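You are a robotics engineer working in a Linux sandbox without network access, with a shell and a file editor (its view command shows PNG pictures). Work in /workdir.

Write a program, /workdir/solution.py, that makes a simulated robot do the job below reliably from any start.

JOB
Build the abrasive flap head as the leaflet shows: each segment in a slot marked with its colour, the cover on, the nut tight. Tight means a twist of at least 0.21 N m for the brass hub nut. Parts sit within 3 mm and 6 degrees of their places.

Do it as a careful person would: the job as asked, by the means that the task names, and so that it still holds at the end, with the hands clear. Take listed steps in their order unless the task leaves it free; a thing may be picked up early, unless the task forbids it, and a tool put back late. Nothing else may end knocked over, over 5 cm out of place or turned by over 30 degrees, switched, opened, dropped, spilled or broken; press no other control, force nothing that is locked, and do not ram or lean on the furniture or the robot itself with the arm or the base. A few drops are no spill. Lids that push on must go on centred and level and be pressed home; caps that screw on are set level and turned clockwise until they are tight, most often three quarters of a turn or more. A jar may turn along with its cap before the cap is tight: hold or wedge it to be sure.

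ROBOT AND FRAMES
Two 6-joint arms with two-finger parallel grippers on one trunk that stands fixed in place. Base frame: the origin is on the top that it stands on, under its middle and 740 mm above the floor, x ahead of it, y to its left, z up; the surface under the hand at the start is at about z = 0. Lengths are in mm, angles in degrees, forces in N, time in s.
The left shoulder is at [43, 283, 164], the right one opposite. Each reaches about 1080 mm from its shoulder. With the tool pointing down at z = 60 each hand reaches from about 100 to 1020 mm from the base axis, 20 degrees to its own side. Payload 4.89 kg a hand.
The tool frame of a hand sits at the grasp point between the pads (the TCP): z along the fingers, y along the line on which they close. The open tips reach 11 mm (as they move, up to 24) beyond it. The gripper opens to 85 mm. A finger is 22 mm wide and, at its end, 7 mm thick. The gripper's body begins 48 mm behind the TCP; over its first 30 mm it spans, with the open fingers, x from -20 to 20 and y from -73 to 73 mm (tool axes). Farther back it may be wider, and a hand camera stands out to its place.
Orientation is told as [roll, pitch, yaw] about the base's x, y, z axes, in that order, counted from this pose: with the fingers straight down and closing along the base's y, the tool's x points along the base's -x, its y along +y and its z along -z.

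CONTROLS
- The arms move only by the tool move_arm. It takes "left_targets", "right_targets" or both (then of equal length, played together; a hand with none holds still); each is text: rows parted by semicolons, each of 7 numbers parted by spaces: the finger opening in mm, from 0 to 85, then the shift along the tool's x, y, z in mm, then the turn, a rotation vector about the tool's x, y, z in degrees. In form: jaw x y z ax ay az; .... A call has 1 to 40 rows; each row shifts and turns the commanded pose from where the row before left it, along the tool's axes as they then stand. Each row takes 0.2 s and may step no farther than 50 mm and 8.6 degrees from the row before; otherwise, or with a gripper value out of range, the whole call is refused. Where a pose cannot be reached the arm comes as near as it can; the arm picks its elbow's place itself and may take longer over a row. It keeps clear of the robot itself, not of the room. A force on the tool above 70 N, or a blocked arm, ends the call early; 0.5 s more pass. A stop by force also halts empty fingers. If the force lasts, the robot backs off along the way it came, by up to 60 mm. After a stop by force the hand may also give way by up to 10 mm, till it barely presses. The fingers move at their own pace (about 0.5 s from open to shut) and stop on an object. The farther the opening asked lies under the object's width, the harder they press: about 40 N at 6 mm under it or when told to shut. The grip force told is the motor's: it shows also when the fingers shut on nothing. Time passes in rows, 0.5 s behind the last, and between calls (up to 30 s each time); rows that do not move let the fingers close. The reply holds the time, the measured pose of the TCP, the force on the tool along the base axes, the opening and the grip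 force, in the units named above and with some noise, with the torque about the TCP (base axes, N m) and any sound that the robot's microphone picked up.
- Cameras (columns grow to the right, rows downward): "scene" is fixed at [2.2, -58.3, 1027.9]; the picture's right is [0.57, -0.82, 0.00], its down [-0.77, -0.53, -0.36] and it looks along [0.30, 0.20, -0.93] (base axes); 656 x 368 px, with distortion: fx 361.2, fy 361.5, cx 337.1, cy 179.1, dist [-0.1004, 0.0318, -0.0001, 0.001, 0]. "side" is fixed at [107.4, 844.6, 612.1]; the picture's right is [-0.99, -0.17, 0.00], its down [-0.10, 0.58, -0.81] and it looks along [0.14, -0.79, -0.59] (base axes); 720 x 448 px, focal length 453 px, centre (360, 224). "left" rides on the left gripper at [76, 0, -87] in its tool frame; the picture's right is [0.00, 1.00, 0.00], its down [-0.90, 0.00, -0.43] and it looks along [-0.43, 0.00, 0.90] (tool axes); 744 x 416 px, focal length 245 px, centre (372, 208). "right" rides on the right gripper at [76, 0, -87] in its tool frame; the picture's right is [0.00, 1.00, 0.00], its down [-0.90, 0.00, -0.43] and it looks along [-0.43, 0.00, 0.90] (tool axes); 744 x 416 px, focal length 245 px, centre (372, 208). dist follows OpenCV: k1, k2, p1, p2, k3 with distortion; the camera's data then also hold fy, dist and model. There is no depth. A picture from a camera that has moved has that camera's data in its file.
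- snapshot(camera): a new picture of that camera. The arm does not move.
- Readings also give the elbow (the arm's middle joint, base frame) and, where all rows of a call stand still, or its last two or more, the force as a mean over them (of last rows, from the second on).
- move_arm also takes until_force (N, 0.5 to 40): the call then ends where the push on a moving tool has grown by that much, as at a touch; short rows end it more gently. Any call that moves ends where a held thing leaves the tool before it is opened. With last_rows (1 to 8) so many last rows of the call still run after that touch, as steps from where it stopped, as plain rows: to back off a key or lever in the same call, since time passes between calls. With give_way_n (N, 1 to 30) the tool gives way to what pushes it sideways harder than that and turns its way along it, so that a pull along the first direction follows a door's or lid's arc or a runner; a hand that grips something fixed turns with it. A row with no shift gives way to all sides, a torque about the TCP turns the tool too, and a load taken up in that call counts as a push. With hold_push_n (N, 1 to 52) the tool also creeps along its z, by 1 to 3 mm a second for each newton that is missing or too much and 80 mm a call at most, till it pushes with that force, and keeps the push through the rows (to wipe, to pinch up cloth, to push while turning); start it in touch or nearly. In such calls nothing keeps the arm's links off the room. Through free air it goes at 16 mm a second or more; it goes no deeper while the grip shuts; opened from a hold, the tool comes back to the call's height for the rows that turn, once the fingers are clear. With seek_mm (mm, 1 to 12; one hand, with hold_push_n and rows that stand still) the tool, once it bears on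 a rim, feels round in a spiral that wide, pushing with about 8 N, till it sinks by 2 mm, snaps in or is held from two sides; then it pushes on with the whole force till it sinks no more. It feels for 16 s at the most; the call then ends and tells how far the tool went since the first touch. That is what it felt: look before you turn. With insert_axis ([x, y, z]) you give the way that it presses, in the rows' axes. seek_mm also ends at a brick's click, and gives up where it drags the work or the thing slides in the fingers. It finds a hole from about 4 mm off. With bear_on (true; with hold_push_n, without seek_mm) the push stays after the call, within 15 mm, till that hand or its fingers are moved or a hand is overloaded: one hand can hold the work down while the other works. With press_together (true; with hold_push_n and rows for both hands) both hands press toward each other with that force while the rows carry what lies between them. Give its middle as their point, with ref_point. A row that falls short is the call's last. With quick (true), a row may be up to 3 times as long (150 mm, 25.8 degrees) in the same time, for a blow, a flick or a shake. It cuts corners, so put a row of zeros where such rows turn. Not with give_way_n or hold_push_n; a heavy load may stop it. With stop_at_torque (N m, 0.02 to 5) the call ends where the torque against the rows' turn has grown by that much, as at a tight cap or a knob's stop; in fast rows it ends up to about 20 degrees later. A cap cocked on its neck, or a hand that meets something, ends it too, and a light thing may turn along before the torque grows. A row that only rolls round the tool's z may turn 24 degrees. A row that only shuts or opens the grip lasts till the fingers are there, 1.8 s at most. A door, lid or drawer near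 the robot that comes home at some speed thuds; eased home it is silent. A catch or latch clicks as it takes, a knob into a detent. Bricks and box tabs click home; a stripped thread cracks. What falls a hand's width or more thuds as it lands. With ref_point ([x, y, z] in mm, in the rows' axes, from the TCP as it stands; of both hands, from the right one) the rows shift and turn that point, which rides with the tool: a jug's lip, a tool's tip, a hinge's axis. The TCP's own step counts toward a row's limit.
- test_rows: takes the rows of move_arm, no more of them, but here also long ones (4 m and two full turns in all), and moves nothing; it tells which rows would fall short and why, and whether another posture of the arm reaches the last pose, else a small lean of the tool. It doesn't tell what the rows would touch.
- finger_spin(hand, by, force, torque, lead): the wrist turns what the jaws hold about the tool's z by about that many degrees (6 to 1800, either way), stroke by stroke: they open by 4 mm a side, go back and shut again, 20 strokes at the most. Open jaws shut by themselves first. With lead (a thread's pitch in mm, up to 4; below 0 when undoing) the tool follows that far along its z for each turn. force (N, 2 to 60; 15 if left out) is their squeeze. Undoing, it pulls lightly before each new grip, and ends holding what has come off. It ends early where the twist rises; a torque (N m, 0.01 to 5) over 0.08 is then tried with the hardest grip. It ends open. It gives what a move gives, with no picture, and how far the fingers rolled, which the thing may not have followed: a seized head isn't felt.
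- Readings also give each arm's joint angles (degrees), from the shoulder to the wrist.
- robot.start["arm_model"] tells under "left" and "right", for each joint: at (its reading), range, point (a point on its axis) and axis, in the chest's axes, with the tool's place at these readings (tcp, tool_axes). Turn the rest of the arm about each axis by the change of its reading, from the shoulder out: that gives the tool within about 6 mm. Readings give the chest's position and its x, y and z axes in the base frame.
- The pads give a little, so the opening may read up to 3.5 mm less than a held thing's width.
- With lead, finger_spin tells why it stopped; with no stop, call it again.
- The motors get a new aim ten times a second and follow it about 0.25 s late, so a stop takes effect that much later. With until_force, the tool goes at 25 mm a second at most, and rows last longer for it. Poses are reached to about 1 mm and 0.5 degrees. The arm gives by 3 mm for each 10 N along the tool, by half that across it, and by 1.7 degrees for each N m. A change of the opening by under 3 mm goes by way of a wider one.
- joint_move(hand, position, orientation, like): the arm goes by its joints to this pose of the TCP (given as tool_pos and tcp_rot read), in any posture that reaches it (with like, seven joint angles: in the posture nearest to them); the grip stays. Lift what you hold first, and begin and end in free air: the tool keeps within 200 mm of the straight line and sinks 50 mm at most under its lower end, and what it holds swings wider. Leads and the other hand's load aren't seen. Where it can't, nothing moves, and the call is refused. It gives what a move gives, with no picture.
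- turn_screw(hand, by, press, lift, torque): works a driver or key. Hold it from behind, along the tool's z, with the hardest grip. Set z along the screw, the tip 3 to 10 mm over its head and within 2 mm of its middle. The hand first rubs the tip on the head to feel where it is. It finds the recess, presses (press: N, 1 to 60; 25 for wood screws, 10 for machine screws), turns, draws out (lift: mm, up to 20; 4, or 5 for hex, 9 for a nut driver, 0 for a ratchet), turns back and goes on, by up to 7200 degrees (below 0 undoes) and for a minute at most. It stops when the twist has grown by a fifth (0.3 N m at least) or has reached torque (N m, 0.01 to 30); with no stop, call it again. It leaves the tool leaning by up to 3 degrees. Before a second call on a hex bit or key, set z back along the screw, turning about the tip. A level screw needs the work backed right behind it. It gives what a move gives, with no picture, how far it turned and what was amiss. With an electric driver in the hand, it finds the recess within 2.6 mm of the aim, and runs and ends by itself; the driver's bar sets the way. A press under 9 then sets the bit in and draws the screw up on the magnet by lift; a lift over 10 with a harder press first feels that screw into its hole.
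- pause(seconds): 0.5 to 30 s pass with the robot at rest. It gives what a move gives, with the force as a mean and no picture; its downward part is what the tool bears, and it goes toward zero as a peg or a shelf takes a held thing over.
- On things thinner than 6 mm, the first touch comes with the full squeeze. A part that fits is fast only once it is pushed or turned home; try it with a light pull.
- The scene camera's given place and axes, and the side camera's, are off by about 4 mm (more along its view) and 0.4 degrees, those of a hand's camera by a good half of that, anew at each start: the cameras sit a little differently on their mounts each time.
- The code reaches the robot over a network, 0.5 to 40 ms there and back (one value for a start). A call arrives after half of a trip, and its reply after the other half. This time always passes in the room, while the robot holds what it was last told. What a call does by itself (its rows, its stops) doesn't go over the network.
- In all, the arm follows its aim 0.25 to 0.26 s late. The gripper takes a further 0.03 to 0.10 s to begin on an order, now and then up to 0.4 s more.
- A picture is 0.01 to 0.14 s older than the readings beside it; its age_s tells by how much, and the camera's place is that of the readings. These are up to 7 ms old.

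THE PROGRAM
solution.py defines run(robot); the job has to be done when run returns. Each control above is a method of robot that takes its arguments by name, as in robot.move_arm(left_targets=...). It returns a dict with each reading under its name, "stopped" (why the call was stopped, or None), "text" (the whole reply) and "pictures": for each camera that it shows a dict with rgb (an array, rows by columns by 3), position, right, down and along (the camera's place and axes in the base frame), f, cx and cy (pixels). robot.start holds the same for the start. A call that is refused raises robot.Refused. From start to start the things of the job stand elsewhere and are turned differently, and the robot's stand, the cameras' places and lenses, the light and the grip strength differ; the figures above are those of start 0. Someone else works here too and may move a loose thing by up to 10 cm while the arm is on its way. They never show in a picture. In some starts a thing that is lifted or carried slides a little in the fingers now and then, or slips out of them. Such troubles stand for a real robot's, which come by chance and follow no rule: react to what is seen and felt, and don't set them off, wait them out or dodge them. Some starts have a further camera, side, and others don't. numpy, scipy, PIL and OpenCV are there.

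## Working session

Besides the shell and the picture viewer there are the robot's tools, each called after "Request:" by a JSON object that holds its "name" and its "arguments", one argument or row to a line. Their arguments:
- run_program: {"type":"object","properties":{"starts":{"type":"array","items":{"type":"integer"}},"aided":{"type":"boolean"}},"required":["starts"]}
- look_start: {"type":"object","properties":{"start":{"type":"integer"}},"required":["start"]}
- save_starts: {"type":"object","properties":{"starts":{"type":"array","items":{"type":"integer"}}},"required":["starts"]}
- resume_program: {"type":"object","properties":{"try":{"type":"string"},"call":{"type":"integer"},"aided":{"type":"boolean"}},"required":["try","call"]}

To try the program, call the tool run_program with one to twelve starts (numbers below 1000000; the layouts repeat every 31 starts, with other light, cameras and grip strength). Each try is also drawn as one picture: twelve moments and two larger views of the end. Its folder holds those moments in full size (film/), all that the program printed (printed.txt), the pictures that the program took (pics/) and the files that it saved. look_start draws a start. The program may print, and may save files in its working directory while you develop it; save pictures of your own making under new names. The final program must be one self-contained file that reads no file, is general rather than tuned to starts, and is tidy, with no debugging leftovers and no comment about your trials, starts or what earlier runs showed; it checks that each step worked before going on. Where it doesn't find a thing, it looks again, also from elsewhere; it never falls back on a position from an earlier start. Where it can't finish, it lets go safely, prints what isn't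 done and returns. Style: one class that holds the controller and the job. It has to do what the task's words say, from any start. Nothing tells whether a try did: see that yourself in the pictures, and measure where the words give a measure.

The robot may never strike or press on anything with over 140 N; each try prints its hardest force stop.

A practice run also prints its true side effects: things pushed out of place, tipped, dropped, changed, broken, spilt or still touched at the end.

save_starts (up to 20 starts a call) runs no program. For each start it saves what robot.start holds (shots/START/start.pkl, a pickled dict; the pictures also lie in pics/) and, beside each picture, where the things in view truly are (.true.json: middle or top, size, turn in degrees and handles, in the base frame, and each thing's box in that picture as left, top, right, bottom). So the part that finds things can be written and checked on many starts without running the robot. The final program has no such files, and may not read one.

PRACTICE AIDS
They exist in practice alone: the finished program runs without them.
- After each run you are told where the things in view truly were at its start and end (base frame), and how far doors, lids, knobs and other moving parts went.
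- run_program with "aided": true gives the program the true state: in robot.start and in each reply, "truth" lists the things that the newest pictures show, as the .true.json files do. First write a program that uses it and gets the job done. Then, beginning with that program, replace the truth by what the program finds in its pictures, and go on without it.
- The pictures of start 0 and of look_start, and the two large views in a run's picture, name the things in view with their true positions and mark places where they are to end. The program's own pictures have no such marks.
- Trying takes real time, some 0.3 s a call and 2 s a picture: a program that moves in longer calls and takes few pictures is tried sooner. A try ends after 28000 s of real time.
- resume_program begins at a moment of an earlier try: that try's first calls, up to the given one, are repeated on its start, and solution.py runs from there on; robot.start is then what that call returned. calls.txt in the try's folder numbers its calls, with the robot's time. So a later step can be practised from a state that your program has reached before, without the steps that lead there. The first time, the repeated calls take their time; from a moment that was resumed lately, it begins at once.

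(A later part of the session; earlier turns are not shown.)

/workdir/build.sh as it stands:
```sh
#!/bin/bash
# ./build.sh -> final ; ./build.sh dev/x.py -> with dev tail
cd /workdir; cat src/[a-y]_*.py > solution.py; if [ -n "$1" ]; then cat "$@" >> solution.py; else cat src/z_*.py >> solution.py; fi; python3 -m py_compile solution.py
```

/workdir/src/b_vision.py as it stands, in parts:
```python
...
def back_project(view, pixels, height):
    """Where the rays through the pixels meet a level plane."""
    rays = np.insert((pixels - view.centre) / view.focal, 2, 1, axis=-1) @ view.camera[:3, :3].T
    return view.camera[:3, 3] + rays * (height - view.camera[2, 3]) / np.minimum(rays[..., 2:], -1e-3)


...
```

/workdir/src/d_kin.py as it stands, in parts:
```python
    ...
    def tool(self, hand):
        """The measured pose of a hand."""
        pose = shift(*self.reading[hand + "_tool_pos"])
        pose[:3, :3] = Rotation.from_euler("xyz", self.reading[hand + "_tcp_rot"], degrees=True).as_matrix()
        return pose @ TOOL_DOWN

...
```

```bash
cd /workdir && cat src/i_job.py src/z_run.py; cat dev/tail.py dev/exp4.py dev/t_meas.py dev/sum.py dev/lib.py dev/ed.py
```

```text
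    # ------------------------------------------------------------------ the job

    def set_aside(self, part):
        """Takes a part to the open table, and stands it upright there if it can."""
        known = part.kind not in COLOURS or tilt(part.pose[:3, 2]) < 50 or self.read_way_up(part)
        grasp = self.plan(part, self.free_places(part.kind, known, (part,)))
        if grasp is None:
            self.push_clear(part)
            return
        held = self.pick(part, grasp)
        if held:
            self.put_down(held, known)

    def push_clear(self, part):
        """Pushes a part that cannot be gripped where it lies toward more room, with shut fingers."""
        spheres = LOAD_SPHERES[part.kind]
        points, radii = place(part.pose, spheres[:, :3]), spheres[:, 3]
        middle, height = points.mean(0), max(3.0, points[:, 2].min() - 3)
        solids = self.solids((part,)) + self.feet()
        options = []
        for direction in range(0, 360, 15):
            way = place(turn(z=direction), (1, 0, 0))
            gaps = [gap(part.kind, shift(*far * way) @ part.pose, solids) for far in range(0, 51, 10)]
            if min(gaps) < min(gaps[0], 0) - 1:
                continue
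            behind = shift(*middle[:2], height) @ turn(z=direction) @ shift(((points - middle) @ way - radii).min() - 14)
            for hand, lean, facing in product(SIDE, (0, -20, 20, -40, 40), (0, 90, 180, 270)):
                start = behind @ shift(-max(0, lean) / 4) @ turn(y=lean) @ turn(z=facing) @ TOOL_DOWN @ shift(z=-tip_reach(0))
                start = raised(start, height - self.lowest(hand, start, 0))
                poses = [shift(*far * way + up * UP) @ start for far in (0, 18, 36, 55) for up in (0, 30, 90)]
                room = np.min(self.clearance(hand, poses, 0, NO_LOAD, (part,)))
                if room > 2:
                    options.append((self.effort(hand, start, room) + abs(lean) / 5 - min(gaps[-1], 40), hand, start, way))
        if options:
            _, hand, start, way = min(options, key=lambda option: option[0])
            self.failed.append(start)
            self.debug("push", _, hand, start[:3, 3], start[:3, 2], way)
            if self.reach(hand, raised(start, 45), 0.0) and not self.touches(hand, start, 4):
                self.touches(hand, shift(*55 * way) @ start, 6)
                self.glide(hand, shift(*-4 * way) @ self.arms[hand].aim)
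                part.pose, part.measured = shift(*(self.tool(hand) - start)[:2, 3]) @ part.pose, False

    def has_room(self, kind, without=()):
        """Whether a hand that points down could put a part of this kind on the hub."""
        middle, width = (0.0, 2 * HALF_FLAP[1]) if kind in COLOURS else ROUND_GRIPS[kind][:2]
        grip = np.linalg.inv(shift(z=middle + tip_reach(width) - 8) @ TOOL_DOWN)
        return any(self.best_target(hand, grip, width, self.hub_places(kind, without), without) for hand in SIDE)

    def make_room(self, kind):
        """Clears away what lies in the way of a part of this kind, or else moves the hub."""
        near = sorted((part for part in self.loose if distance(part.pose, self.hub) < 150),
                      key=lambda part: (not self.has_room(kind, (part,)), distance(part.pose, self.hub)))
        self.debug("make room", kind, [part.kind for part in near])
        if near and self.has_room(kind, near):
            part = self.examine(near[0])
            if part and not self.has_room(kind):
                self.set_aside(part)
        else:
            self.inspect_hub()
            if not self.has_room(kind, near):
                self.move_hub(kind, near)
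                self.inspect_hub()

    def move_hub(self, kind, without):
        """Slides and turns the hub by its stud, as little as is needed to put a part of this kind on it."""
        start = self.hub
        moves = sorted(product((0, 20, 45, 80), range(0, 360, 45), (0, 25, -25, 60, -60, 100, -100)),
                       key=lambda move: move[0] + abs(move[2]))
        for far, direction, angle in (move for move in moves if move[0] or not move[1]):
            way = straight(start, shift(*place(turn(z=direction), (far, 0, 0))) @ start @ turn(z=angle), 8, 6)
            middles = np.array([start] + way)[:, :3, 3] + 10 * UP
            gaps = np.min([function(middles, *shape) for function, *shape in self.solids(("hub",))], axis=0)
            self.hub = way[-1]
            serves = gaps.min() >= min(gaps[0], 76) and self.has_room(kind, without)
            self.hub = start
            for hand, yaw in product(SIDE, range(0, 360, 30)) if serves else ():
                poses = [pose @ shift(z=HUB_TOP + 29) @ turn(z=yaw) @ TOOL_DOWN for pose in [start] + way]
                room = np.min(self.clearance(hand, poses + [raised(pose, 45) for pose in poses], 30, NO_LOAD, ("hub",)))
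                if room > 8 and self.reach(hand, raised(poses[0], 40), 30.0) and self.close_on(hand, poses[0], 8):
                    self.debug("move hub", far, direction, angle, hand, yaw)
                    self.follow(hand, [raised(pose, 2) for pose in poses] + poses[-1:])
                    self.let_go(hand, 20)
                    return

    def fit_part(self, kind):
        """One go at putting a part on the hub. If it lies badly or has no room, sets that right instead."""
        if not self.has_room(kind):
            self.make_room(kind)
            return
        part = self.locate(kind)
        if part is None:
            return
        grasp = tilt(part.pose[:3, 2]) < 50 and self.plan(part, self.hub_places(kind, (part,)), True, 5 if kind == "nut" else 35)
        if not grasp:
            self.set_aside(part)
            return
        held = self.pick(part, grasp)
        if held is None:
            return
        place_on_hub = self.bring_over_hub(held)
        if place_on_hub is None or not self.lower(held, place_on_hub, *ENTRIES[kind]):
            self.put_down(held)
            return
        self.let_go(held.hand)
        if kind in COLOURS:
            slot = min(range(SLOTS), key=lambda slot: distance(self.hub @ seat(slot), place_on_hub))
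            self.seated[slot] = seat(slot)
        self.inspect_hub()

    def crooked_slots(self):
        return [slot for slot, pose in self.seated.items()
                if distance(seat(slot), pose) > 2.6 or abs(heading(relative(seat(slot), pose))) > 4]

    def press_home(self, slot):
        """Takes hold of a segment that sits askew or high in its slot, sets it straight and pushes it down."""
        self.straightenings[slot] += 1
        self.inspect_hub()
        if slot not in self.crooked_slots():
            return
        part, home = Record(kind=colour_of(slot), pose=self.hub @ self.seated.pop(slot)), self.hub @ seat(slot)
        grasp = self.plan(part, [(0, home)], True, 20)
        self.seated[slot] = relative(self.hub, part.pose)
        if grasp is None:
            guess = min(self.loose, key=lambda other: distance(other.pose, home), default=None)
            other = guess and distance(guess.pose, home) < 100 and self.examine(guess)
            if other:
                self.set_aside(other)
        elif self.reach(grasp.hand, grasp.pose @ shift(z=-45), 24.0) and self.close_on(grasp.hand, grasp.pose, grasp.width):
            goal = home @ relative(part.pose, grasp.pose)
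            self.glide(grasp.hand, raised(goal, max(0, (part.pose - home)[2, 3])), 2)
            self.touches(grasp.hand, raised(goal, -5), 10, 2)
            self.let_go(grasp.hand)
        self.inspect_hub()

    def nut_grasp(self, angle=0.0):
        return self.hub @ shift(z=self.nut_height + NUT_GRIP_HEIGHT) @ TOOL_DOWN @ turn(z=angle)

    def longest_stroke(self):
        """The hand that can turn the nut farthest in one go, the pose from which, and by how much."""
        poses = [self.nut_grasp(angle) for angle in range(0, 360, 8)]
        strokes = []
        for hand in SIDE:
            rooms = [self.clearance(hand, [raised(pose, up) for pose in poses], 50, NO_LOAD, ("hub",)) for up in (-10, 40)]
            blocked = np.append(np.tile(np.min(rooms, axis=(0, 1)) < 5, 2), True)
            strokes += [(min(8 * blocked[first:].argmax() - 8, 296), -self.effort(hand, pose, 50), hand, pose)
                        for first, pose in enumerate(poses)]
        angle, _, hand, pose = max(strokes, key=lambda stroke: stroke[:2])
        return hand, pose, angle

    def approach_nut(self, hand, start):
        """Brings a hand to the nut and grips it. Tells whether that worked."""
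        self.failed.append(start)
        return self.reach(hand, raised(start, 40), NUT_WIDTH + 14) and self.close_on(hand, start, NUT_WIDTH)

    def turn_nut(self, hand, start, angle, step, **options):
        """One clockwise stroke and back with open fingers. Gives how far it went and whether the twist stopped it."""
        arm = self.arms[hand]
        if arm.jaw > 0:
            self.settle(hand, start)
            self.set_jaw(hand, 0)
        before = self.reading[hand + "_joint angles"][-1]
        if self.holds(hand, NUT_WIDTH):
            self.follow(hand, [arm.aim @ turn(z=at) for at in (0, 0, *range(0, angle + 1, step))], **options)
        turned = abs(self.reading[hand + "_joint angles"][-1] - before)
        resisted = "torque" in (self.reading["stopped"] or "") and distance(self.tool(hand), start) < 6
        self.debug("stroke", options, turned, resisted, self.tool(hand)[:3, 3] - start[:3, 3], self.reading[hand + "_ft_force"], self.reading[hand + "_wrist_torque"], self.opening(hand), self.reading[OTHER[hand] + "_ft_force"], truth=hand)
        self.set_jaw(hand, NUT_WIDTH + 14)
        arm.aim, rows = self.tool(hand), int(turned // 23) + 1
        self.follow(hand, [arm.aim @ turn(z=-turned * row / rows) for row in range(1, rows + 1)])
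        return turned, resisted

    def run_nut_down(self):
        """Turns the nut, stroke by stroke, till it bears on the cover."""
        hand, start, stroke = self.longest_stroke()
        way, gone = self.nut_height - NUT_SEAT, 0.0
        if stroke >= 40 and self.approach_nut(hand, start):
            while gone < way + 1.5:
                turned, resisted = self.turn_nut(hand, raised(start, -min(gone, way)), stroke, 8, hold_push_n=5, stop_at_torque=SNUG_TORQUE)
                gone += THREAD_PITCH * turned / 360
                if turned < 30 or resisted and gone > way - 1.5:
                    break
        self.inspect_hub()
        self.snug = gone > 0 and self.nut_height is not None and self.nut_height < NUT_SEAT + 2.5

    def steadying_plans(self):
        """Ways for one hand to turn the nut while the other presses on a segment: (hand, its pose, the other's pose)."""
        plans = []
        for hand, slot, aside in product(SIDE, range(SLOTS), (0, -25, 25)):
            stroke = [self.nut_grasp(angle - aside - 360 / SLOTS * slot) for angle in (-30, 0, 30)]
            presses = [self.hub @ slot_frame(slot) @ shift(48, 0, PLATE_TOP + 2 * HALF_FLAP[2]) @ turn(z=aside) @ turn(y=slant)
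                       @ turn(z=180) @ TOOL_DOWN @ shift(-11, 0, -tip_reach(0)) for slant in (45, 52, 58)]
            room = np.min(self.clearance(hand, stroke + [raised(stroke[0], 40)], 50, NO_LOAD, ("hub",)))
            if room < 5:
                continue
            poses = presses + [raised(press, 10) @ shift(z=-70) for press in presses]
            rooms = [*self.clearance(OTHER[hand], poses, 0, NO_LOAD, ("hub",))]
            rooms += [self.clearance(OTHER[hand], poses, 0, NO_LOAD, ("hub",), pose)[0] + 22 for pose in stroke]
            for press, free in zip(presses, np.minimum(room, np.reshape(rooms, (-1, len(presses))).min(0))):
                if free > 4:
                    cost = self.effort(hand, stroke[0], room) + self.effort(OTHER[hand], press, free / 3) + abs(aside) / 10
                    plans.append((cost, hand, stroke[0], press))
        return [plan[1:] for plan in sorted(plans, key=lambda plan: plan[0])]

    def rest_on_hub(self, hand, press):
        """Lays the shut fingers on a segment. Tells whether they met it."""
        if not self.travel(hand, raised(press, 10) @ shift(z=-70), 0.0):
            return False
        self.settle(hand, raised(press, 10))
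        return self.touches(hand, raised(press, -8), 5, 2) and distance(self.tool(hand), press) < 5

    def bear_down(self, hand):
        """Lets the fingers that lie on the hub press it to the table. Tells whether they do."""
        for _ in range(5):
            self.rest(hand, 3)
            missing = 20 - self.reading[hand + "_ft_force"][2]
            if missing < 5:
                return True
            self.glide(hand, raised(self.arms[hand].aim, -missing / 6), 1)
        return False

    def tighten(self):
        """Tightens the nut while the other hand holds the hub; where that has no room, by pressing on the nut instead."""
        hand, start, press = next(iter(self.steadying_plans()), (*self.longest_stroke()[:2], None))
        helper, stops = OTHER[hand], 0
        if self.approach_nut(hand, start):
            steadied = press is not None and self.rest_on_hub(helper, press)
            for torque in FIRM_TORQUES:
                steadied = steadied and self.bear_down(helper)
                stops += self.turn_nut(hand, start, 60, 2, stop_at_torque=torque, **({} if steadied else {"hold_push_n": 6}))[1]
                if stops == 3:
                    break
            if press is not None and distance(self.arms[helper].aim, press) < 70:
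                self.glide(helper, raised(press, 10))
                self.glide(helper, raised(press, 10) @ shift(z=-70))
            self.park(helper)
        self.inspect_hub()
        self.snug = self.tight = stops > 0 and self.nut_height is not None and self.nut_height < NUT_SEAT + 2.5

    def prepare(self):
        """Finds the hub and the parts, and how the cameras sit."""
        self.survey()
        for hand, arm in self.arms.items():
            arm.calibrated = arm.calibrated or self.hub is not None and self.calibrate(hand)

    def steps(self):
        """What is left to do, in order, as (words, method, arguments ...)."""
        steps = [("find the hub", self.prepare)] * (not all(arm.calibrated for arm in self.arms.values()))
        crooked = [(f"set a {colour_of(slot)} segment straight", self.press_home, slot) for slot in self.crooked_slots()]
        steps += [step for step in crooked if self.straightenings[step[2]] < 5]
        steps += [(f"put a {colour} segment in", self.fit_part, colour) for colour in COLOURS for _ in self.empty_slots(colour)]
        steps += [("put the cover on", self.fit_part, "cover")] * (not self.covered)
        steps += [("put the nut on", self.fit_part, "nut")] * (self.nut_height is None)
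        steps += [("run the nut down", self.run_nut_down)] * (not self.snug)
        steps += [("tighten the nut", self.tighten)] * (not self.tight)
        return steps + [step for step in crooked if step not in steps]

    def build(self):
        for hand in SIDE:
            self.glide(hand, raised(self.arms[hand].aim, max(0, 400 - self.arms[hand].aim[2, 3])), 40)
        fewest, goes = len(self.steps()), 0
        while self.steps() and goes < MOST_GOES:
            _, method, *arguments = self.steps()[0]
            self.debug("STEP", _, goes)
            try:
                if goes in (5, 8, 11):
                    self.survey()
                method(*arguments)
            except RuntimeError as trouble:
                if any(len(arm.load) for arm in self.arms.values()):
                    raise
                print("Looking again:", trouble)
                self.survey()
                self.inspect_hub()
            goes += 1
            if len(self.steps()) < fewest:
                fewest, goes, self.failed, self.searches = len(self.steps()), 0, [], 0

    def work(self):
        """Does the job as far as it can be done, and takes the hands away."""
        try:
            self.build()
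        except (RuntimeError, self.robot.Refused) as trouble:
            print("Stopped:", trouble)
        for hand, arm in self.arms.items():
            if len(arm.load):
                self.touches(hand, raised(arm.aim, -self.lowest(hand, arm.aim)), 3)
            if arm.jaw == 0:
                self.let_go(hand)
            self.park(hand)
        print("Not done: " + ", ".join(step[0] for step in self.steps()) if self.steps() else "The flap head is built.")


def run(robot):
    FlapHeadBuilder(robot).work()
    def debug(self, *a, tag=None, truth=None):
        if truth and self.robot.start.get('truth') and (a[3] or 'hold_push_n' not in a[1]):
            t = {t['name']: t for t in self.robot.r.snapshot(camera=truth)['truth']}; self.robot.n += 1
            a = (*a, [t.get(k, {}).get('yaw') for k in ('brass hub nut', 'slotted hub')])
        def f(x):
            if isinstance(x, (float, np.floating)): return '%.2f' % x
            if isinstance(x, np.ndarray): return str(np.round(x, 2).tolist())
            return str(x)
        print('%.0f' % self.reading['t'], *map(f, a))
        if tag and LOG: LOG[-1].setdefault('tags', []).append(tag)
LOG = []
import pickle, sys, traceback, copy
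class Spy:
    def __init__(s, r): s.r = r; s.start = r.start; s.Refused = r.Refused; s.n = 0
    def __getattr__(s, k): return getattr(s.r, k)
    def move_arm(s, **k):
        r = s.r.move_arm(**k); s.n += 1
        x = {a: v for a, v in r.items() if not a.startswith(('left_', 'right_', 'chest', 'stopped', 'head')) and a not in ('t', 'text', 'pictures', 'truth') and 'joints allow' not in a}
        if x or (r['stopped'] and 'as was asked' not in r['stopped'] and 'amount asked' not in r['stopped']): print('   !! call', s.n, r['t'], r['stopped'], x)
        return r
    def snapshot(s, camera):
        r = s.r.snapshot(camera=camera); b = s.b; s.n += 1
        pic = dict(r['pictures'][camera]); pic['png'] = cv2.imencode('.png', pic.pop('rgb'))[1]
        who = [f.name for f in traceback.extract_stack()[:-2] if not f.name.startswith('<')][-2:]
        LOG.append(dict(tag=tuple(who), call=s.n, hand=camera, pic=pic, reading={k: v for k, v in b.reading.items() if k not in ('pictures', 'truth', 'arm_model')}, truth=r.get('truth'),
                        state=copy.deepcopy({k: v for k, v in vars(b).items() if k not in ('robot', 'reading')})))
        print('   pic', len(LOG) - 1, 'call', s.n, camera, *who)
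        return r
def run(robot):
    spy = Spy(robot); b = spy.b = FlapHeadBuilder(spy)
    try:
        b.work() if hasattr(b, 'work') else b.build()
    except Exception: traceback.print_exc(file=sys.stdout); print('CRASH')
    finally:
        pickle.dump(dict(start=dict(robot.start), log=LOG), open('log.pkl', 'wb'))
    print(' ' * 2500)
class FlapHeadBuilder(FlapHeadBuilder):
    rng = None; dropped = set()
    def lower(self, held, place_on_hub, rim, enough):
        self.rng = self.rng or np.random.default_rng(int(self.robot.start['left_tool_pos'][0] * 10))
        n = len(self.steps())
        if n not in self.dropped and len(self.seated) >= 2 and len(self.dropped) < 7 + 2 * (held.kind not in COLOURS):
            self.dropped.add(n); r = self.rng; arm = self.arms[held.hand]
            far = 1 if held.kind in COLOURS else 0.4
            goal = arm.aim @ shift(r.uniform(-15, 35), r.uniform(-25, 25), -5) @ turn(r.uniform(-8, 8) * far, r.uniform(-12, 12) * far, 0)
            self.glide(held.hand, goal); self.rest(held.hand); self.let_go(held.hand); self.rest(held.hand, 5)
            t = self.robot.r.snapshot(camera=held.hand)['truth']; self.robot.n += 1
            key = {'red': 'coarse', 'green': 'medium', 'blue': 'fine', 'cover': 'cover', 'nut': 'nut'}[held.kind]
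            self.debug('DROP', held.kind, [(np.round(place(np.linalg.inv(self.hub), x['centre'])).tolist(), x['tilt']) for x in t if key in x['name'] and np.hypot(*(x['centre'] - self.hub[:3, 3])[:2]) < 150
                and not any(np.linalg.norm(place(self.hub @ p, (-9, 0, 0)) - x['centre']) < 4 for p in self.seated.values())])
            raise RuntimeError('dropped')
        return super().lower(held, place_on_hub, rim, enough)
# re-measure all examine pairs in logs against truth
exec(open('dev/lib.py').read())
from solution import *
for f in [f for a in sys.argv[1:] for f in sorted(glob.glob(f'runs/{a}*/log.pkl'))]:
    D=load(f);L=D['log'];o=[];n=0;i=0
    while i<len(L)-1:
        if not L[i]['tag']==L[i+1]['tag']==('examine','views_of'): i+=1;continue
        b=builder(D,L[i]);vs=[getview(b,e) for e in L[i:i+2]]
        mid=np.mean([back_project(v,np.array([372.,208+70]),18) for v in vs],axis=0)
        T=[t for t in L[i]['truth'] if kind_of(t) in COLOURS and np.hypot(*(t['centre']-mid)[:2])<70 and (t['tilt']>0 or t['centre'][2] not in(20,30))]
        if T:
          for v in vs: b.note(v)
        for t in T:
            ps=[p for p in b.loose if p.kind==kind_of(t)]
            if not ps: continue
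            p=min(ps,key=lambda p:np.linalg.norm(p.pose[:3,3]-t['centre']));ok=b.measure(p,vs)
            o.append('%d:%s t%d z%d %s'%(i,p.kind[0],t['tilt'],t['centre'][2],'%s y%.0f t%.0f'%((place(p.pose,(-9,0,0))-t['centre']).round(1).tolist(),wrap(heading(p.pose)-t['yaw']),min(abs(tilt(p.pose[:3,2])-t['tilt']),abs(180-tilt(p.pose[:3,2])-t['tilt']))) if ok else 'no'))
        i+=2
    print(f[5:-8],' | '.join(o))
# summary of runs: python3 dev/sum.py 016
import sys,glob,re
for d in sorted(glob.glob(f'runs/{sys.argv[1]}_*'),key=lambda d:int(d.split('start')[1])):
    L=[l.rstrip() for l in open(d+'/printed.txt') if l.strip() and not l.startswith('   pic')]
    W=[l.split() for l in L];o=[]
    for l,w in zip(L,W):
        if len(w)<2: o.append(l);continue
        if w[1]=='STEP' and w[-1]!='0' or 'straight' in l: o.append(f"{w[0]}:{w[4]}{'!' if 'straight' in l else ''}#{w[-1]}")
        elif w[1] in('lost','touched','make','move','slipped'): o.append(f"{w[0]}:{w[1].upper()}")
        elif w[1]=='put': o.append('put%s'%('L' if float(w[-1])>45 else ''))
        elif w[1]=='lower' and '[0.0, 0.0, 0.0]' not in l[:32]: o.append('+')
        elif w[0]=='!!': o.append('!!'+' '.join(w[3:])[:110]+';')
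        elif w[0] in('Stopped:','Not','The','CRASH') or 'Error' in w[0]: o.append(l[:90])
    print(d[5:],' '.join(o))
import pickle,glob,cv2,numpy as np,sys,os,time
sys.path.insert(0,'/workdir')
np.set_printoptions(precision=2,suppress=True,linewidth=200)
def logs(pat='runs/*/log.pkl',first=9):
    return [f for f in sorted(glob.glob(pat)) if int(f.split('/')[1][:3])>=first]
def grid(ims,cols,out,labels=None):
    ims=[np.ascontiguousarray(i if i.ndim==3 else np.dstack([i]*3)).astype('u1') for i in ims]
    if labels:
        for i,l in zip(ims,labels): cv2.putText(i,str(l),(3,13),0,0.45,(255,255,0),1)
    H=max(i.shape[0] for i in ims);W=max(i.shape[1] for i in ims)
    ims=[cv2.copyMakeBorder(i,0,H-i.shape[0],0,W-i.shape[1],0) for i in ims]
    while len(ims)%cols: ims.append(ims[0]*0)
    cv2.imwrite(out,np.vstack([np.hstack(ims[k:k+cols]) for k in range(0,len(ims),cols)])[...,::-1])
def crop(rgb,c,hw,hh,s):
    M=np.array([[s,0,(hw-c[0])*s],[0,s,(hh-c[1])*s]],float)
    return cv2.warpAffine(rgb,M,(int(2*hw*s),int(2*hh*s)),flags=cv2.INTER_CUBIC)
def pproj(pic,P):
    q=(np.array(P,float)-pic['position'])@np.array([pic['right'],pic['down'],pic['along']]).T
    return q[...,:2]/q[...,2:]*pic['f']+[pic['cx']-.5,pic['cy']-.5]
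def seg_pose(t):
    T=shift(*t['centre'])@turn(z=t['yaw'])@turn(x=t['tilt'] if t['tilt']>60 else 0)
    if t['tilt']==0 and t['centre'][2]==20: T[2,3]=19.5
    return T@shift(9)
KIND={'coarse':'red','medium':'green','fine':'blue'}
def kind_of(t):
    n=t['name']
    if 'abrasive segment' in n: return KIND[n.split()[0]]
    return {'slotted hub':'hub','hub cover':'cover','brass hub nut':'nut','ribbed block':'block','flap head leaflet':'leaflet'}.get(n)
def all_truth(D):
    T={}
    for e in [D['start']]+D['log']:
        for t in e['truth']:
            if kind_of(t): T[(t['name'],round(t['centre'][0]/1),round(t['centre'][1]/1))]=t
    return list(T.values())
class Fake:
    def __init__(s,D): s.start=D['start'];s.e=None
    def snapshot(s,camera): return {'pictures':{camera:s.e['pic']}}
def getview(b,e):
    b.robot.e=e;b.reading=e['reading'];v=b.look(e['hand']);v.rgb=e['pic']['rgb'];v.e=e;return v
def wrap(a,p=360): return (a+p/2)%p-p/2
def overlay(v):
    im=v.rgb.copy();im[v.hidden>0]=im[v.hidden>0]*.6+np.array([70,0,70]);return im
def load(run):
    f=glob.glob(f'runs/{run}*/log.pkl')[0] if not run.endswith('pkl') else run
    D=pickle.load(open(f,'rb'))
    for e in D['log']: e['pic']['rgb']=cv2.imdecode(e['pic']['png'],1)
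    return D
def builder(D,e):
    import copy
    b=FlapHeadBuilder(Fake(D));vars(b).update(copy.deepcopy(e['state']));b.reading=e['reading'];b.debug=lambda *a,**k:None;return b
def sub(f,a,b,n=1):
    f='src/'+f if '/' not in f else f
    s=open(f).read(); assert s.count(a)>=1,(f,a); open(f,'w').write(s.replace(a,b) if n==0 else s.replace(a,b,n))
def between(f,a,b,new):
    f='src/'+f if '/' not in f else f
    s=open(f).read(); i=s.index(a); j=s.index(b,i) if b else len(s); open(f,'w').write(s[:i]+new+s[j:])
```

```bash
cd /workdir && python3 - <<'E'
s=open('dev/t_meas.py').read()
s=s.replace("mid=np.mean([back_project(v,np.array([372.,208+70]),18) for v in vs],axis=0)","mid=np.mean([v.tool[:3,3]+v.tool[:3,2]*(18-v.tool[2,3])/v.tool[2,2] for v in vs],axis=0)").replace("<70 and","<110 and")
open('dev/t_meas.py','w').write(s)
E
./build.sh dev/tail.py; ls runs | tail -30; time python3 dev/t_meas.py 024 023 021 2>&1 | cut -c1-1500
```

```text
014_start28
014_start5
014_start9
015_start5
016_start0
016_start1
016_start2
016_start3
016_start4
016_start5
016_start6
016_start7
017_start7
018_start7
019_start7
020_start7
021_start0
021_start3
021_start7
021_start9
022_start0
023_start12
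023_start18
023_start20
023_start21
023_start22
023_start26
024_start10
024_start25
024_start5
024_start10 36:g t90 z6 [0.8, 0.1, -0.0] y0 t0 | 36:r t90 z6 [0.5, 0.8, 0.0] y-0 t0
024_start25 36:r t180 z40 [0.5, 0.3, -0.7] y0 t1
024_start5 36:r t90 z6 [-0.3, 0.1, 0.0] y0 t0 | 57:g t90 z6 [0.6, 0.1, 0.0] y-0 t0 | 65:g t90 z6 [0.1, -1.0, 0.0] y0 t0 | 86:g t90 z6 [-0.5, 0.6, 3.6] y-3 t13
023_start12 48:g t90 z11 [-0.3, -0.0, -0.1] y0 t1 | 51:g t90 z6 [-0.4, -0.6, 0.0] y-0 t0
023_start18 
023_start20 
023_start21 26:r t90 z6 [0.8, 0.2, 0.0] y0 t0 | 28:r t90 z6 [0.2, -0.1, 0.0] y-0 t0 | 30:r t90 z6 [-0.2, 0.7, 0.0] y-0 t0 | 33:r t90 z6 [0.6, 0.5, 0.0] y0 t0
023_start22 47:g t90 z6 [0.7, -0.1, 0.0] y0 t0 | 50:g t90 z6 [0.5, 0.8, 0.0] y-0 t0 | 53:g t90 z6 [-0.1, 0.0, 0.0] y0 t0 | 60:g t90 z6 [-0.1, -0.0, 0.0] y0 t0
023_start26 18:r t97 z11 [0.2, 0.6, 0.4] y0 t0 | 38:r t90 z6 [-0.4, 0.9, -0.0] y-0 t0 | 43:r t90 z6 [0.3, -0.5, 0.0] y-0 t0
021_start0 51:b t90 z6 [0.1, -0.3, 0.0] y0 t0 | 51:g t90 z6 [-0.0, -0.3, 0.0] y0 t0 | 68:b t90 z6 [0.1, -0.6, 0.0] y0 t0 | 70:b t90 z6 [0.1, -0.3, 0.0] y0 t0 | 78:b t90 z6 [-0.1, -0.4, 0.0] y0 t0 | 80:b t90 z6 [0.2, -0.2, 0.0] y0 t0 | 88:b t90 z6 [0.1, -0.6, 0.0] y0 t0 | 90:b t90 z6 [0.1, -0.1, 0.0] y0 t0 | 92:b t90 z6 [-0.1, -0.2, 0.0] y0 t0 | 94:b t90 z6 [-0.1, -0.2, 0.0] y0 t0 | 96:b t90 z6 [0.2, -0.2, -0.0] y0 t0 | 98:b t90 z6 [-0.0, -0.3, 0.0] y0 t0 | 100:b t90 z6 [0.3, -0.4, 0.0] y0 t0 | 102:b t90 z6 [0.5, -0.4, 3.8] y1 t14 | 104:b t90 z6 [0.4, -0.1, -0.1] y-2 t4 | 106:b t90 z6 [0.1, -0.3, 0.0] y0 t0 | 108:b t90 z6 [-0.3, 0.1, 0.0] y1 t0 | 110:b t90 z6 [0.3, -0.2, -0.2] y0 t0 | 112:b t90 z6 [0.2, -0.1, 0.0] y0 t0 | 114:b t90 z6 [0.7, -0.2, -0.1] y-0 t1
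021_start3 50:b t102 z12 [-0.3, 0.3, 1.5] y0 t0 | 70:b t90 z6 [0.1, 0.1, 0.0] y-0 t0 | 76:b t90 z6 [-0.4, 0.5, 0.0] y1 t0 | 87:b t90 z6 [0.3, -0.2, 0.0] y-0 t0 | 93:b t90 z6 [0.3, -0.1, 0.0] y0 t0
021_start7 26:r t0 z32 [-0.8, -0.5, -0.5] y1 t3 | 28:r t0 z32 [-0.3, -0.3, 0.7] y1 t2
021_start9 
real	0m28.002s
user	0m28.105s
sys	0m0.516s
```

```bash
cd /workdir && ./build.sh dev/tail.py dev/exp4.py
```

```text
(no output)
```

Request:
{"name": "run_program", "arguments": {
  "starts": [5,10,25],
  "aided": true
}}

```text
start 5: the program ran to its end; ended at 1934 s after 1175 calls; force stops 0; side effects: none; picture: runs/025_start5/film.png
truly, at the start (base frame, mm): slotted hub middle [257.0, 48.0, 40.0], turned -99.0 degrees; coarse abrasive segment middle [251.0, 153.0, 20.0], turned -18.0 degrees; medium abrasive segment middle [130.0, -120.0, 20.0], turned 11.0 degrees; fine abrasive segment middle [432.0, 213.0, 20.0], turned -115.0 degrees; coarse abrasive segment middle [298.0, -85.0, 20.0], turned -50.0 degrees; medium abrasive segment middle [167.0, 33.0, 20.0], turned 84.0 degrees; fine abrasive segment middle [402.0, -46.0, 20.0], turned 139.0 degrees; coarse abrasive segment middle [316.0, 404.0, 20.0], turned 154.0 degrees; medium abrasive segment middle [166.0, -281.0, 20.0], turned -32.0 degrees; fine abrasive segment middle [328.0, -299.0, 20.0], turned -155.0 degrees; hub cover middle [402.0, -209.0, 8.0], turned 168.0 degrees; brass hub nut middle [342.0, 262.0, 9.0], turned -131.0 degrees; flap head leaflet middle [569.0, -119.0, 133.0], turned -93.0 degrees
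truly, at the end (base frame, mm): slotted hub middle [257.0, 47.0, 40.0], turned -100.0 degrees; coarse abrasive segment middle [273.0, 6.0, 30.0], turned -68.0 degrees; medium abrasive segment middle [220.0, 24.0, 30.0], turned -149.0 degrees; fine abrasive segment middle [302.0, 55.0, 30.0], turned 10.0 degrees; coarse abrasive segment middle [214.0, 54.0, 30.0], turned 171.0 degrees; medium abrasive segment middle [295.0, 25.0, 30.0], turned -29.0 degrees; fine abrasive segment middle [243.0, 5.0, 30.0], turned -109.0 degrees; coarse abrasive segment middle [286.0, 81.0, 30.0], turned 51.0 degrees; medium abrasive segment middle [257.0, 92.0, 30.0], turned 90.0 degrees; fine abrasive segment middle [228.0, 80.0, 30.0], turned 131.0 degrees; hub cover middle [264.0, 9.0, 58.0], turned 51.0 degrees; brass hub nut middle [342.0, 262.0, 9.0], turned -131.0 degrees

start 10: the program ran to its end; ended at 1684 s after 1022 calls; force stops 0; side effects: none; picture: runs/025_start10/film.png
truly, at the start (base frame, mm): slotted hub middle [240.0, -42.0, 40.0], turned 90.0 degrees; coarse abrasive segment middle [354.0, 26.0, 20.0], turned -141.0 degrees; medium abrasive segment middle [147.0, -130.0, 20.0], turned -159.0 degrees; fine abrasive segment middle [154.0, 252.0, 20.0], turned 115.0 degrees; coarse abrasive segment middle [132.0, -75.0, 20.0], turned 53.0 degrees; medium abrasive segment middle [156.0, 127.0, 20.0], turned 76.0 degrees; fine abrasive segment middle [320.0, -218.0, 20.0], turned 132.0 degrees; coarse abrasive segment middle [323.0, 198.0, 20.0], turned -12.0 degrees; medium abrasive segment middle [317.0, -354.0, 20.0], turned 94.0 degrees; fine abrasive segment middle [260.0, -184.0, 20.0], turned -14.0 degrees; hub cover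 middle [390.0, -387.0, 8.0], turned 3.0 degrees; brass hub nut middle [404.0, -225.0, 9.0], turned 134.0 degrees; flap head leaflet middle [587.0, -200.0, 133.0], turned -89.0 degrees; ribbed block middle [254.0, 142.0, 10.0], turned -96.0 degrees
truly, at the end (base frame, mm): slotted hub middle [240.0, -42.0, 40.0], turned 90.0 degrees; coarse abrasive segment middle [284.0, -42.0, 30.0], turned 0.0 degrees; medium abrasive segment middle [200.0, -26.0, 30.0], turned 159.0 degrees; fine abrasive segment middle [248.0, 1.0, 30.0], turned 80.0 degrees; coarse abrasive segment middle [218.0, -81.0, 30.0], turned -120.0 degrees; medium abrasive segment middle [248.0, -86.0, 30.0], turned -80.0 degrees; fine abrasive segment middle [274.0, -71.0, 30.0], turned -41.0 degrees; coarse abrasive segment middle [218.0, -4.0, 30.0], turned 120.0 degrees; medium abrasive segment middle [274.0, -14.0, 30.0], turned 39.0 degrees; fine abrasive segment middle [198.0, -58.0, 30.0], turned -161.0 degrees; hub cover middle [236.0, -99.0, 57.0], turned 161.0 degrees; brass hub nut middle [404.0, -225.0, 9.0], turned 134.0 degrees

start 25: the program ran to its end; ended at 2057 s after 1170 calls; force stops 0; side effects: none; picture: runs/025_start25/film.png
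truly, at the start (base frame, mm): slotted hub middle [234.0, -36.0, 40.0], turned 65.0 degrees; coarse abrasive segment middle [103.0, 85.0, 20.0], turned 112.0 degrees; medium abrasive segment middle [276.0, -183.0, 20.0], turned 42.0 degrees; fine abrasive segment middle [296.0, 260.0, 20.0], turned 176.0 degrees; coarse abrasive segment middle [368.0, -46.0, 20.0], turned 152.0 degrees; medium abrasive segment middle [332.0, 126.0, 20.0], turned 65.0 degrees; fine abrasive segment middle [330.0, -374.0, 20.0], turned -41.0 degrees; coarse abrasive segment middle [95.0, -88.0, 20.0], turned -130.0 degrees; medium abrasive segment middle [181.0, -203.0, 20.0], turned -40.0 degrees; fine abrasive segment middle [364.0, -163.0, 20.0], turned 80.0 degrees; hub cover middle [315.0, -261.0, 8.0], turned -153.0 degrees; brass hub nut middle [372.0, 59.0, 9.0], turned -158.0 degrees; flap head leaflet middle [537.0, -202.0, 133.0], turned -91.0 degrees
truly, at the end (base frame, mm): slotted hub middle [234.0, -36.0, 40.0], turned 65.0 degrees; coarse abrasive segment middle [231.0, 8.0, 30.0], turned 94.0 degrees; medium abrasive segment middle [278.0, -25.0, 30.0], turned 14.0 degrees; fine abrasive segment middle [260.0, 0.0, 30.0], turned 54.0 degrees; coarse abrasive segment middle [274.0, -55.0, 30.0], turned -26.0 degrees; medium abrasive segment middle [222.0, -78.0, 30.0], turned -106.0 degrees; fine abrasive segment middle [190.0, -32.0, 30.0], turned 174.0 degrees; coarse abrasive segment middle [198.0, -62.0, 30.0], turned -145.0 degrees; medium abrasive segment middle [204.0, -5.0, 30.0], turned 134.0 degrees; fine abrasive segment middle [380.0, -69.0, 25.0], turned 0.0 degrees; hub cover middle [315.0, -261.0, 8.0], turned -153.0 degrees; brass hub nut middle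 [372.0, 59.0, 9.0], turned -158.0 degrees
```

```bash
cd /workdir; python3 dev/sum.py 025; for s in 5 10 25; do echo == $s; grep DROP runs/025_start$s/printed.txt; done; cat dev/show.sh dev/v.py
```

```text
025_start5 !!170.4 None {'heard': 'thud'}; 189:red#1 !!259.1 None {'heard': 'thud'}; 281:green#1 put 398:green#1 put 433:green#2 474:green#3 570:green#1 putL 641:green#2 put 702:green#3 805:blue#1 842:TOUCHED 843:blue#2 895:green!#3 putL 962:blue#1 put 1026:blue#2 1078:red!#3 1111:green!#4 1148:blue#5 putL 1230:blue#6 put 1294:blue#7 !!1372.1 None {'heard': 'thud'}; 1392:blue#1 1392:MAKE putL 1445:blue#2 put 1508:blue#3 put 1593:cover#1 put 1632:cover#2 1682:red#3 1700:red#4 1717:red#5 1751:red#6 1770:red#7 1786:red#8 1821:red#9 1840:red#10 1857:red#11 1892:red#12 1911:red#13 Not done: put a red segment in, put the cover on, put the nut on, run the nut down, tighte
025_start10 !!179.4 None {'heard': 'thud'}; 199:red#1 putL 262:red#2 put 318:red#3 408:green#1 putL 459:green#2 572:green#1 put 640:green#2 put 702:green#3 !!773.3 None {'heard': 'thud'}; 795:green#1 put 846:green#2 !!925.1 None {'heard': 'thud'}; 947:blue#1 1048:blue#1 put 1091:blue#2 put 1194:blue#1 !!1226.8 None {'heard': 'thud'}; 1245:blue#2 put 1307:blue#3 1398:green#1 1416:green#2 1433:green#3 1453:green#4 1468:green#5 1505:green#6 1526:green#7 1541:green#8 1575:green#9 1596:green#10 1610:green#11 1645:green#12 1666:green#13 Not done: put a green segment in, put the cover on, put the nut on, run the nut down, tigh
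025_start25 195:red#1 putL 245:red#2 put 300:red#3 !!377.1 None {'heard': 'thud'}; 396:green#1 putL 483:green#1 put 542:green#2 !!579.5 None {'heard': 'thud'}; 602:green#3 631:green#4 putL 678:green#5 750:green#6 putL 802:green#7 put 855:green#8 put 919:green#9 put 953:green#10 1039:green#1 putL 1107:green#2 put 1162:green#3 1251:blue#1 putL 1313:blue#2 !!1415.2 None {'heard': 'thud'}; put !!1416.3 stopped in row 3 (right hand): the held thing left the tool; the commanded pose is now the measured one; 1433:blue#1 put 1482:blue#2 put 1555:blue#3 1606:blue#4 put !!1631.9 stopped in row 16 (right hand): the held thing left the tool; the commanded pose is now the measured on; 1653:blue#5 1741:blue#1 1761:blue#2 1774:blue#3 1786:blue#4 1804:blue#5 1829:blue#6 1851:blue#7 1874:blue#8 1918:blue#9 1940:blue#10 1968:blue#11 1998:blue#12 2003:blue#13 Not done: put a blue segment in, put the cover on, put the nut on, run the nut down, tight
== 5
172 DROP red [([129.0, -1.0, 20.0], 180)]
261 DROP green [([-94.0, -24.0, 6.0], 90)]
457 DROP green [([2.0, -132.0, 20.0], 180)]
553 DROP green [([125.0, 46.0, 6.0], 90)]
788 DROP blue [([-83.0, 85.0, 6.0], 90)]
1060 DROP blue [([-65.0, -24.0, 11.0], 90)]
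1374 DROP blue [([-88.0, -25.0, 6.0], 90)]
1663 DROP cover [([-25.0, -29.0, 58.0], 2)]
== 10
181 DROP red [([-68.0, 102.0, 6.0], 90)]
391 DROP green [([4.0, 69.0, 22.0], 105)]
551 DROP green [([-129.0, 68.0, 6.0], 90)]
775 DROP green [([-139.0, -40.0, 6.0], 90)]
927 DROP blue [([-130.0, -45.0, 20.0], 180)]
1031 DROP blue []
1228 DROP blue [([96.0, -36.0, 6.0], 90)]
1379 DROP cover [([-4.0, -57.0, 57.0], 2)]
== 25
178 DROP red []
379 DROP green [([-67.0, 57.0, 6.0], 90)]
581 DROP green [([40.0, 138.0, 6.0], 90)]
1021 DROP green [([39.0, -117.0, 6.0], 90)]
1232 DROP blue []
1582 DROP blue [([122.0, -73.0, 20.0], 180)]
#!/bin/bash
# dev/show.sh run t0 t1 [all]
awk -v a=$2 -v b=$3 -v all=$4 '{ if ($1 ~ /^[0-9]+$/) t=$1; if (t>=a && t<=b && NF && (all || ($2!="slot" && $1!="pic"))) print }' runs/$1/printed.txt | cut -c1-${W:-150}
# python3 dev/v.py run idx... -> v_x.png with hidden masks
exec(open('dev/lib.py').read())
from solution import *
D=load(sys.argv[1]);ims=[];I=[int(a) for a in sys.argv[2:]]
for i in I:
    e=D['log'][i];b=builder(D,e);v=getview(b,e);ims.append(overlay(v))
grid(ims,min(2,len(ims)),'v_x.png',I)
```

```bash
cd /workdir; dev/show.sh 025_start25 1575 1870; grep -n "pic" runs/025_start25/printed.txt | tail -50 | head -30
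```

```text
1578 hub 0.89 [-0.27, -0.14] -0.06
1578 grip 0.39 0.71
1582 DROP blue [([122.0, -73.0, 20.0], 180)]
Looking again: dropped
1606 hub 0.84 [0.44, 0.08] 0.01
1606 hub 0.78 [-0.35, -0.14] 0.05
1606 STEP put a blue segment in 4
1609 measure blue 0.95 True [295.36, 81.7, 19.5] -107 0
1609 measure nut 1.03 True [371.28, 58.84, -0.0] 0 0
1609 pick right blue 12.40 30.40 9.55 [295.36, 81.7, 35.88] slant 0.00 [-1.0, -0.0, 0.0]
1617 pre 0.93 [0.56, -0.25, 0.0]
1622 closed 11.90 39.00 [0.2, 0.3, 0.2] [0.07, -1.02, -0.62]
1628 hub 0.83 [0.14, -0.24] -0.05
1628 grip 0.54 0.34
1628 put down 14.23 [340.0, -145.0, 19.5] 0.00
   !! call 938 1631.9 stopped in row 16 (right hand): the held thing left the tool; the commanded pose is now the measured one {}
Looking again: a part has slipped out of the fingers
1653 hub 0.86 [-0.04, 0.14] 0.05
1653 hub 0.79 [-0.02, 0.11] 0.01
1653 STEP put a blue segment in 5
1683 measure blue 0.95 True [340.99, 184.31, 19.5] 60 0
1683 pick left blue 12.40 30.40 16.74 [340.99, 184.31, 35.88] slant 0.00 [1.0, -0.0, -0.0]
1692 pre 0.96 [0.24, 0.65, -0.0]
1697 closed 12.20 39.10 [0.9, -0.8, -0.1] [0.77, 0.41, -0.12]
1702 hub 0.74 [0.32, 0.16] -0.36
1702 grip -0.00 0.64
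1712 lower [0.0, 0.0, 0.0] 0.10 [-0.2, -0.7, 1.0] [0.55, 0.39]
1718 hub 0.77 [-0.36, -0.07] 0.28
1718 hub 0.78 [-0.08, -0.11] 0.05
1718 STEP put a blue segment in 0
1721 measure blue 0.92 True [356.66, -124.99, 15.9] -120 90
1721 push -31.39 right [340.09, -153.68, 27.9] [0.0, 0.0, -1.0] [0.5, 0.87, 0.0]
1741 STEP put a blue segment in 1
1746 measure blue 0.91 True [360.17, -108.77, 18.49] 7 90
1746 push -33.53 right [352.88, -135.7, 30.39] [0.0, 0.0, -1.0] [0.26, 0.97, 0.0]
1761 STEP put a blue segment in 2
1774 STEP put a blue segment in 3
1786 STEP put a blue segment in 4
1804 STEP put a blue segment in 5
1829 measure blue 0.70 False [360.55, -109.34, 15.9] 120 90
1829 STEP put a blue segment in 6
1833 measure blue 0.90 True [360.51, -108.9, 15.9] 107 90
1833 push -33.18 right [353.27, -135.91, 27.9] [0.0, 0.0, -1.0] [0.26, 0.97, 0.0]
1851 STEP put a blue segment in 7
1857 measure blue 0.85 True [363.77, -67.81, 15.9] 111 90
1857 push -32.87 right [356.9, -93.49, 27.9] [0.0, 0.0, -1.0] [0.26, 0.97, 0.0]
722:   pic 246 call 1030 left locate survey
723:   pic 247 call 1033 right locate survey
725:   pic 248 call 1035 left locate survey
726:   pic 249 call 1036 right locate survey
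727:   pic 250 call 1038 left locate survey
728:   pic 251 call 1040 left locate survey
729:   pic 252 call 1043 right locate survey
730:   pic 253 call 1045 right locate survey
732:   pic 254 call 1047 left build survey
733:   pic 255 call 1048 right build survey
734:   pic 256 call 1050 left build survey
735:   pic 257 call 1052 left build survey
736:   pic 258 call 1055 right build survey
737:   pic 259 call 1057 right build survey
738:   pic 260 call 1059 right examine views_of
739:   pic 261 call 1061 right examine views_of
742:   pic 262 call 1063 right examine views_of
743:   pic 263 call 1065 right examine views_of
747:   pic 264 call 1073 right examine views_of
748:   pic 265 call 1075 right examine views_of
752:   pic 266 call 1083 left build survey
753:   pic 267 call 1084 right build survey
754:   pic 268 call 1086 left build survey
755:   pic 269 call 1088 left build survey
756:   pic 270 call 1090 left build survey
757:   pic 271 call 1093 right build survey
758:   pic 272 call 1095 right build survey
759:   pic 273 call 1097 right build survey
760:   pic 274 call 1099 right examine views_of
761:   pic 275 call 1101 right examine views_of
```

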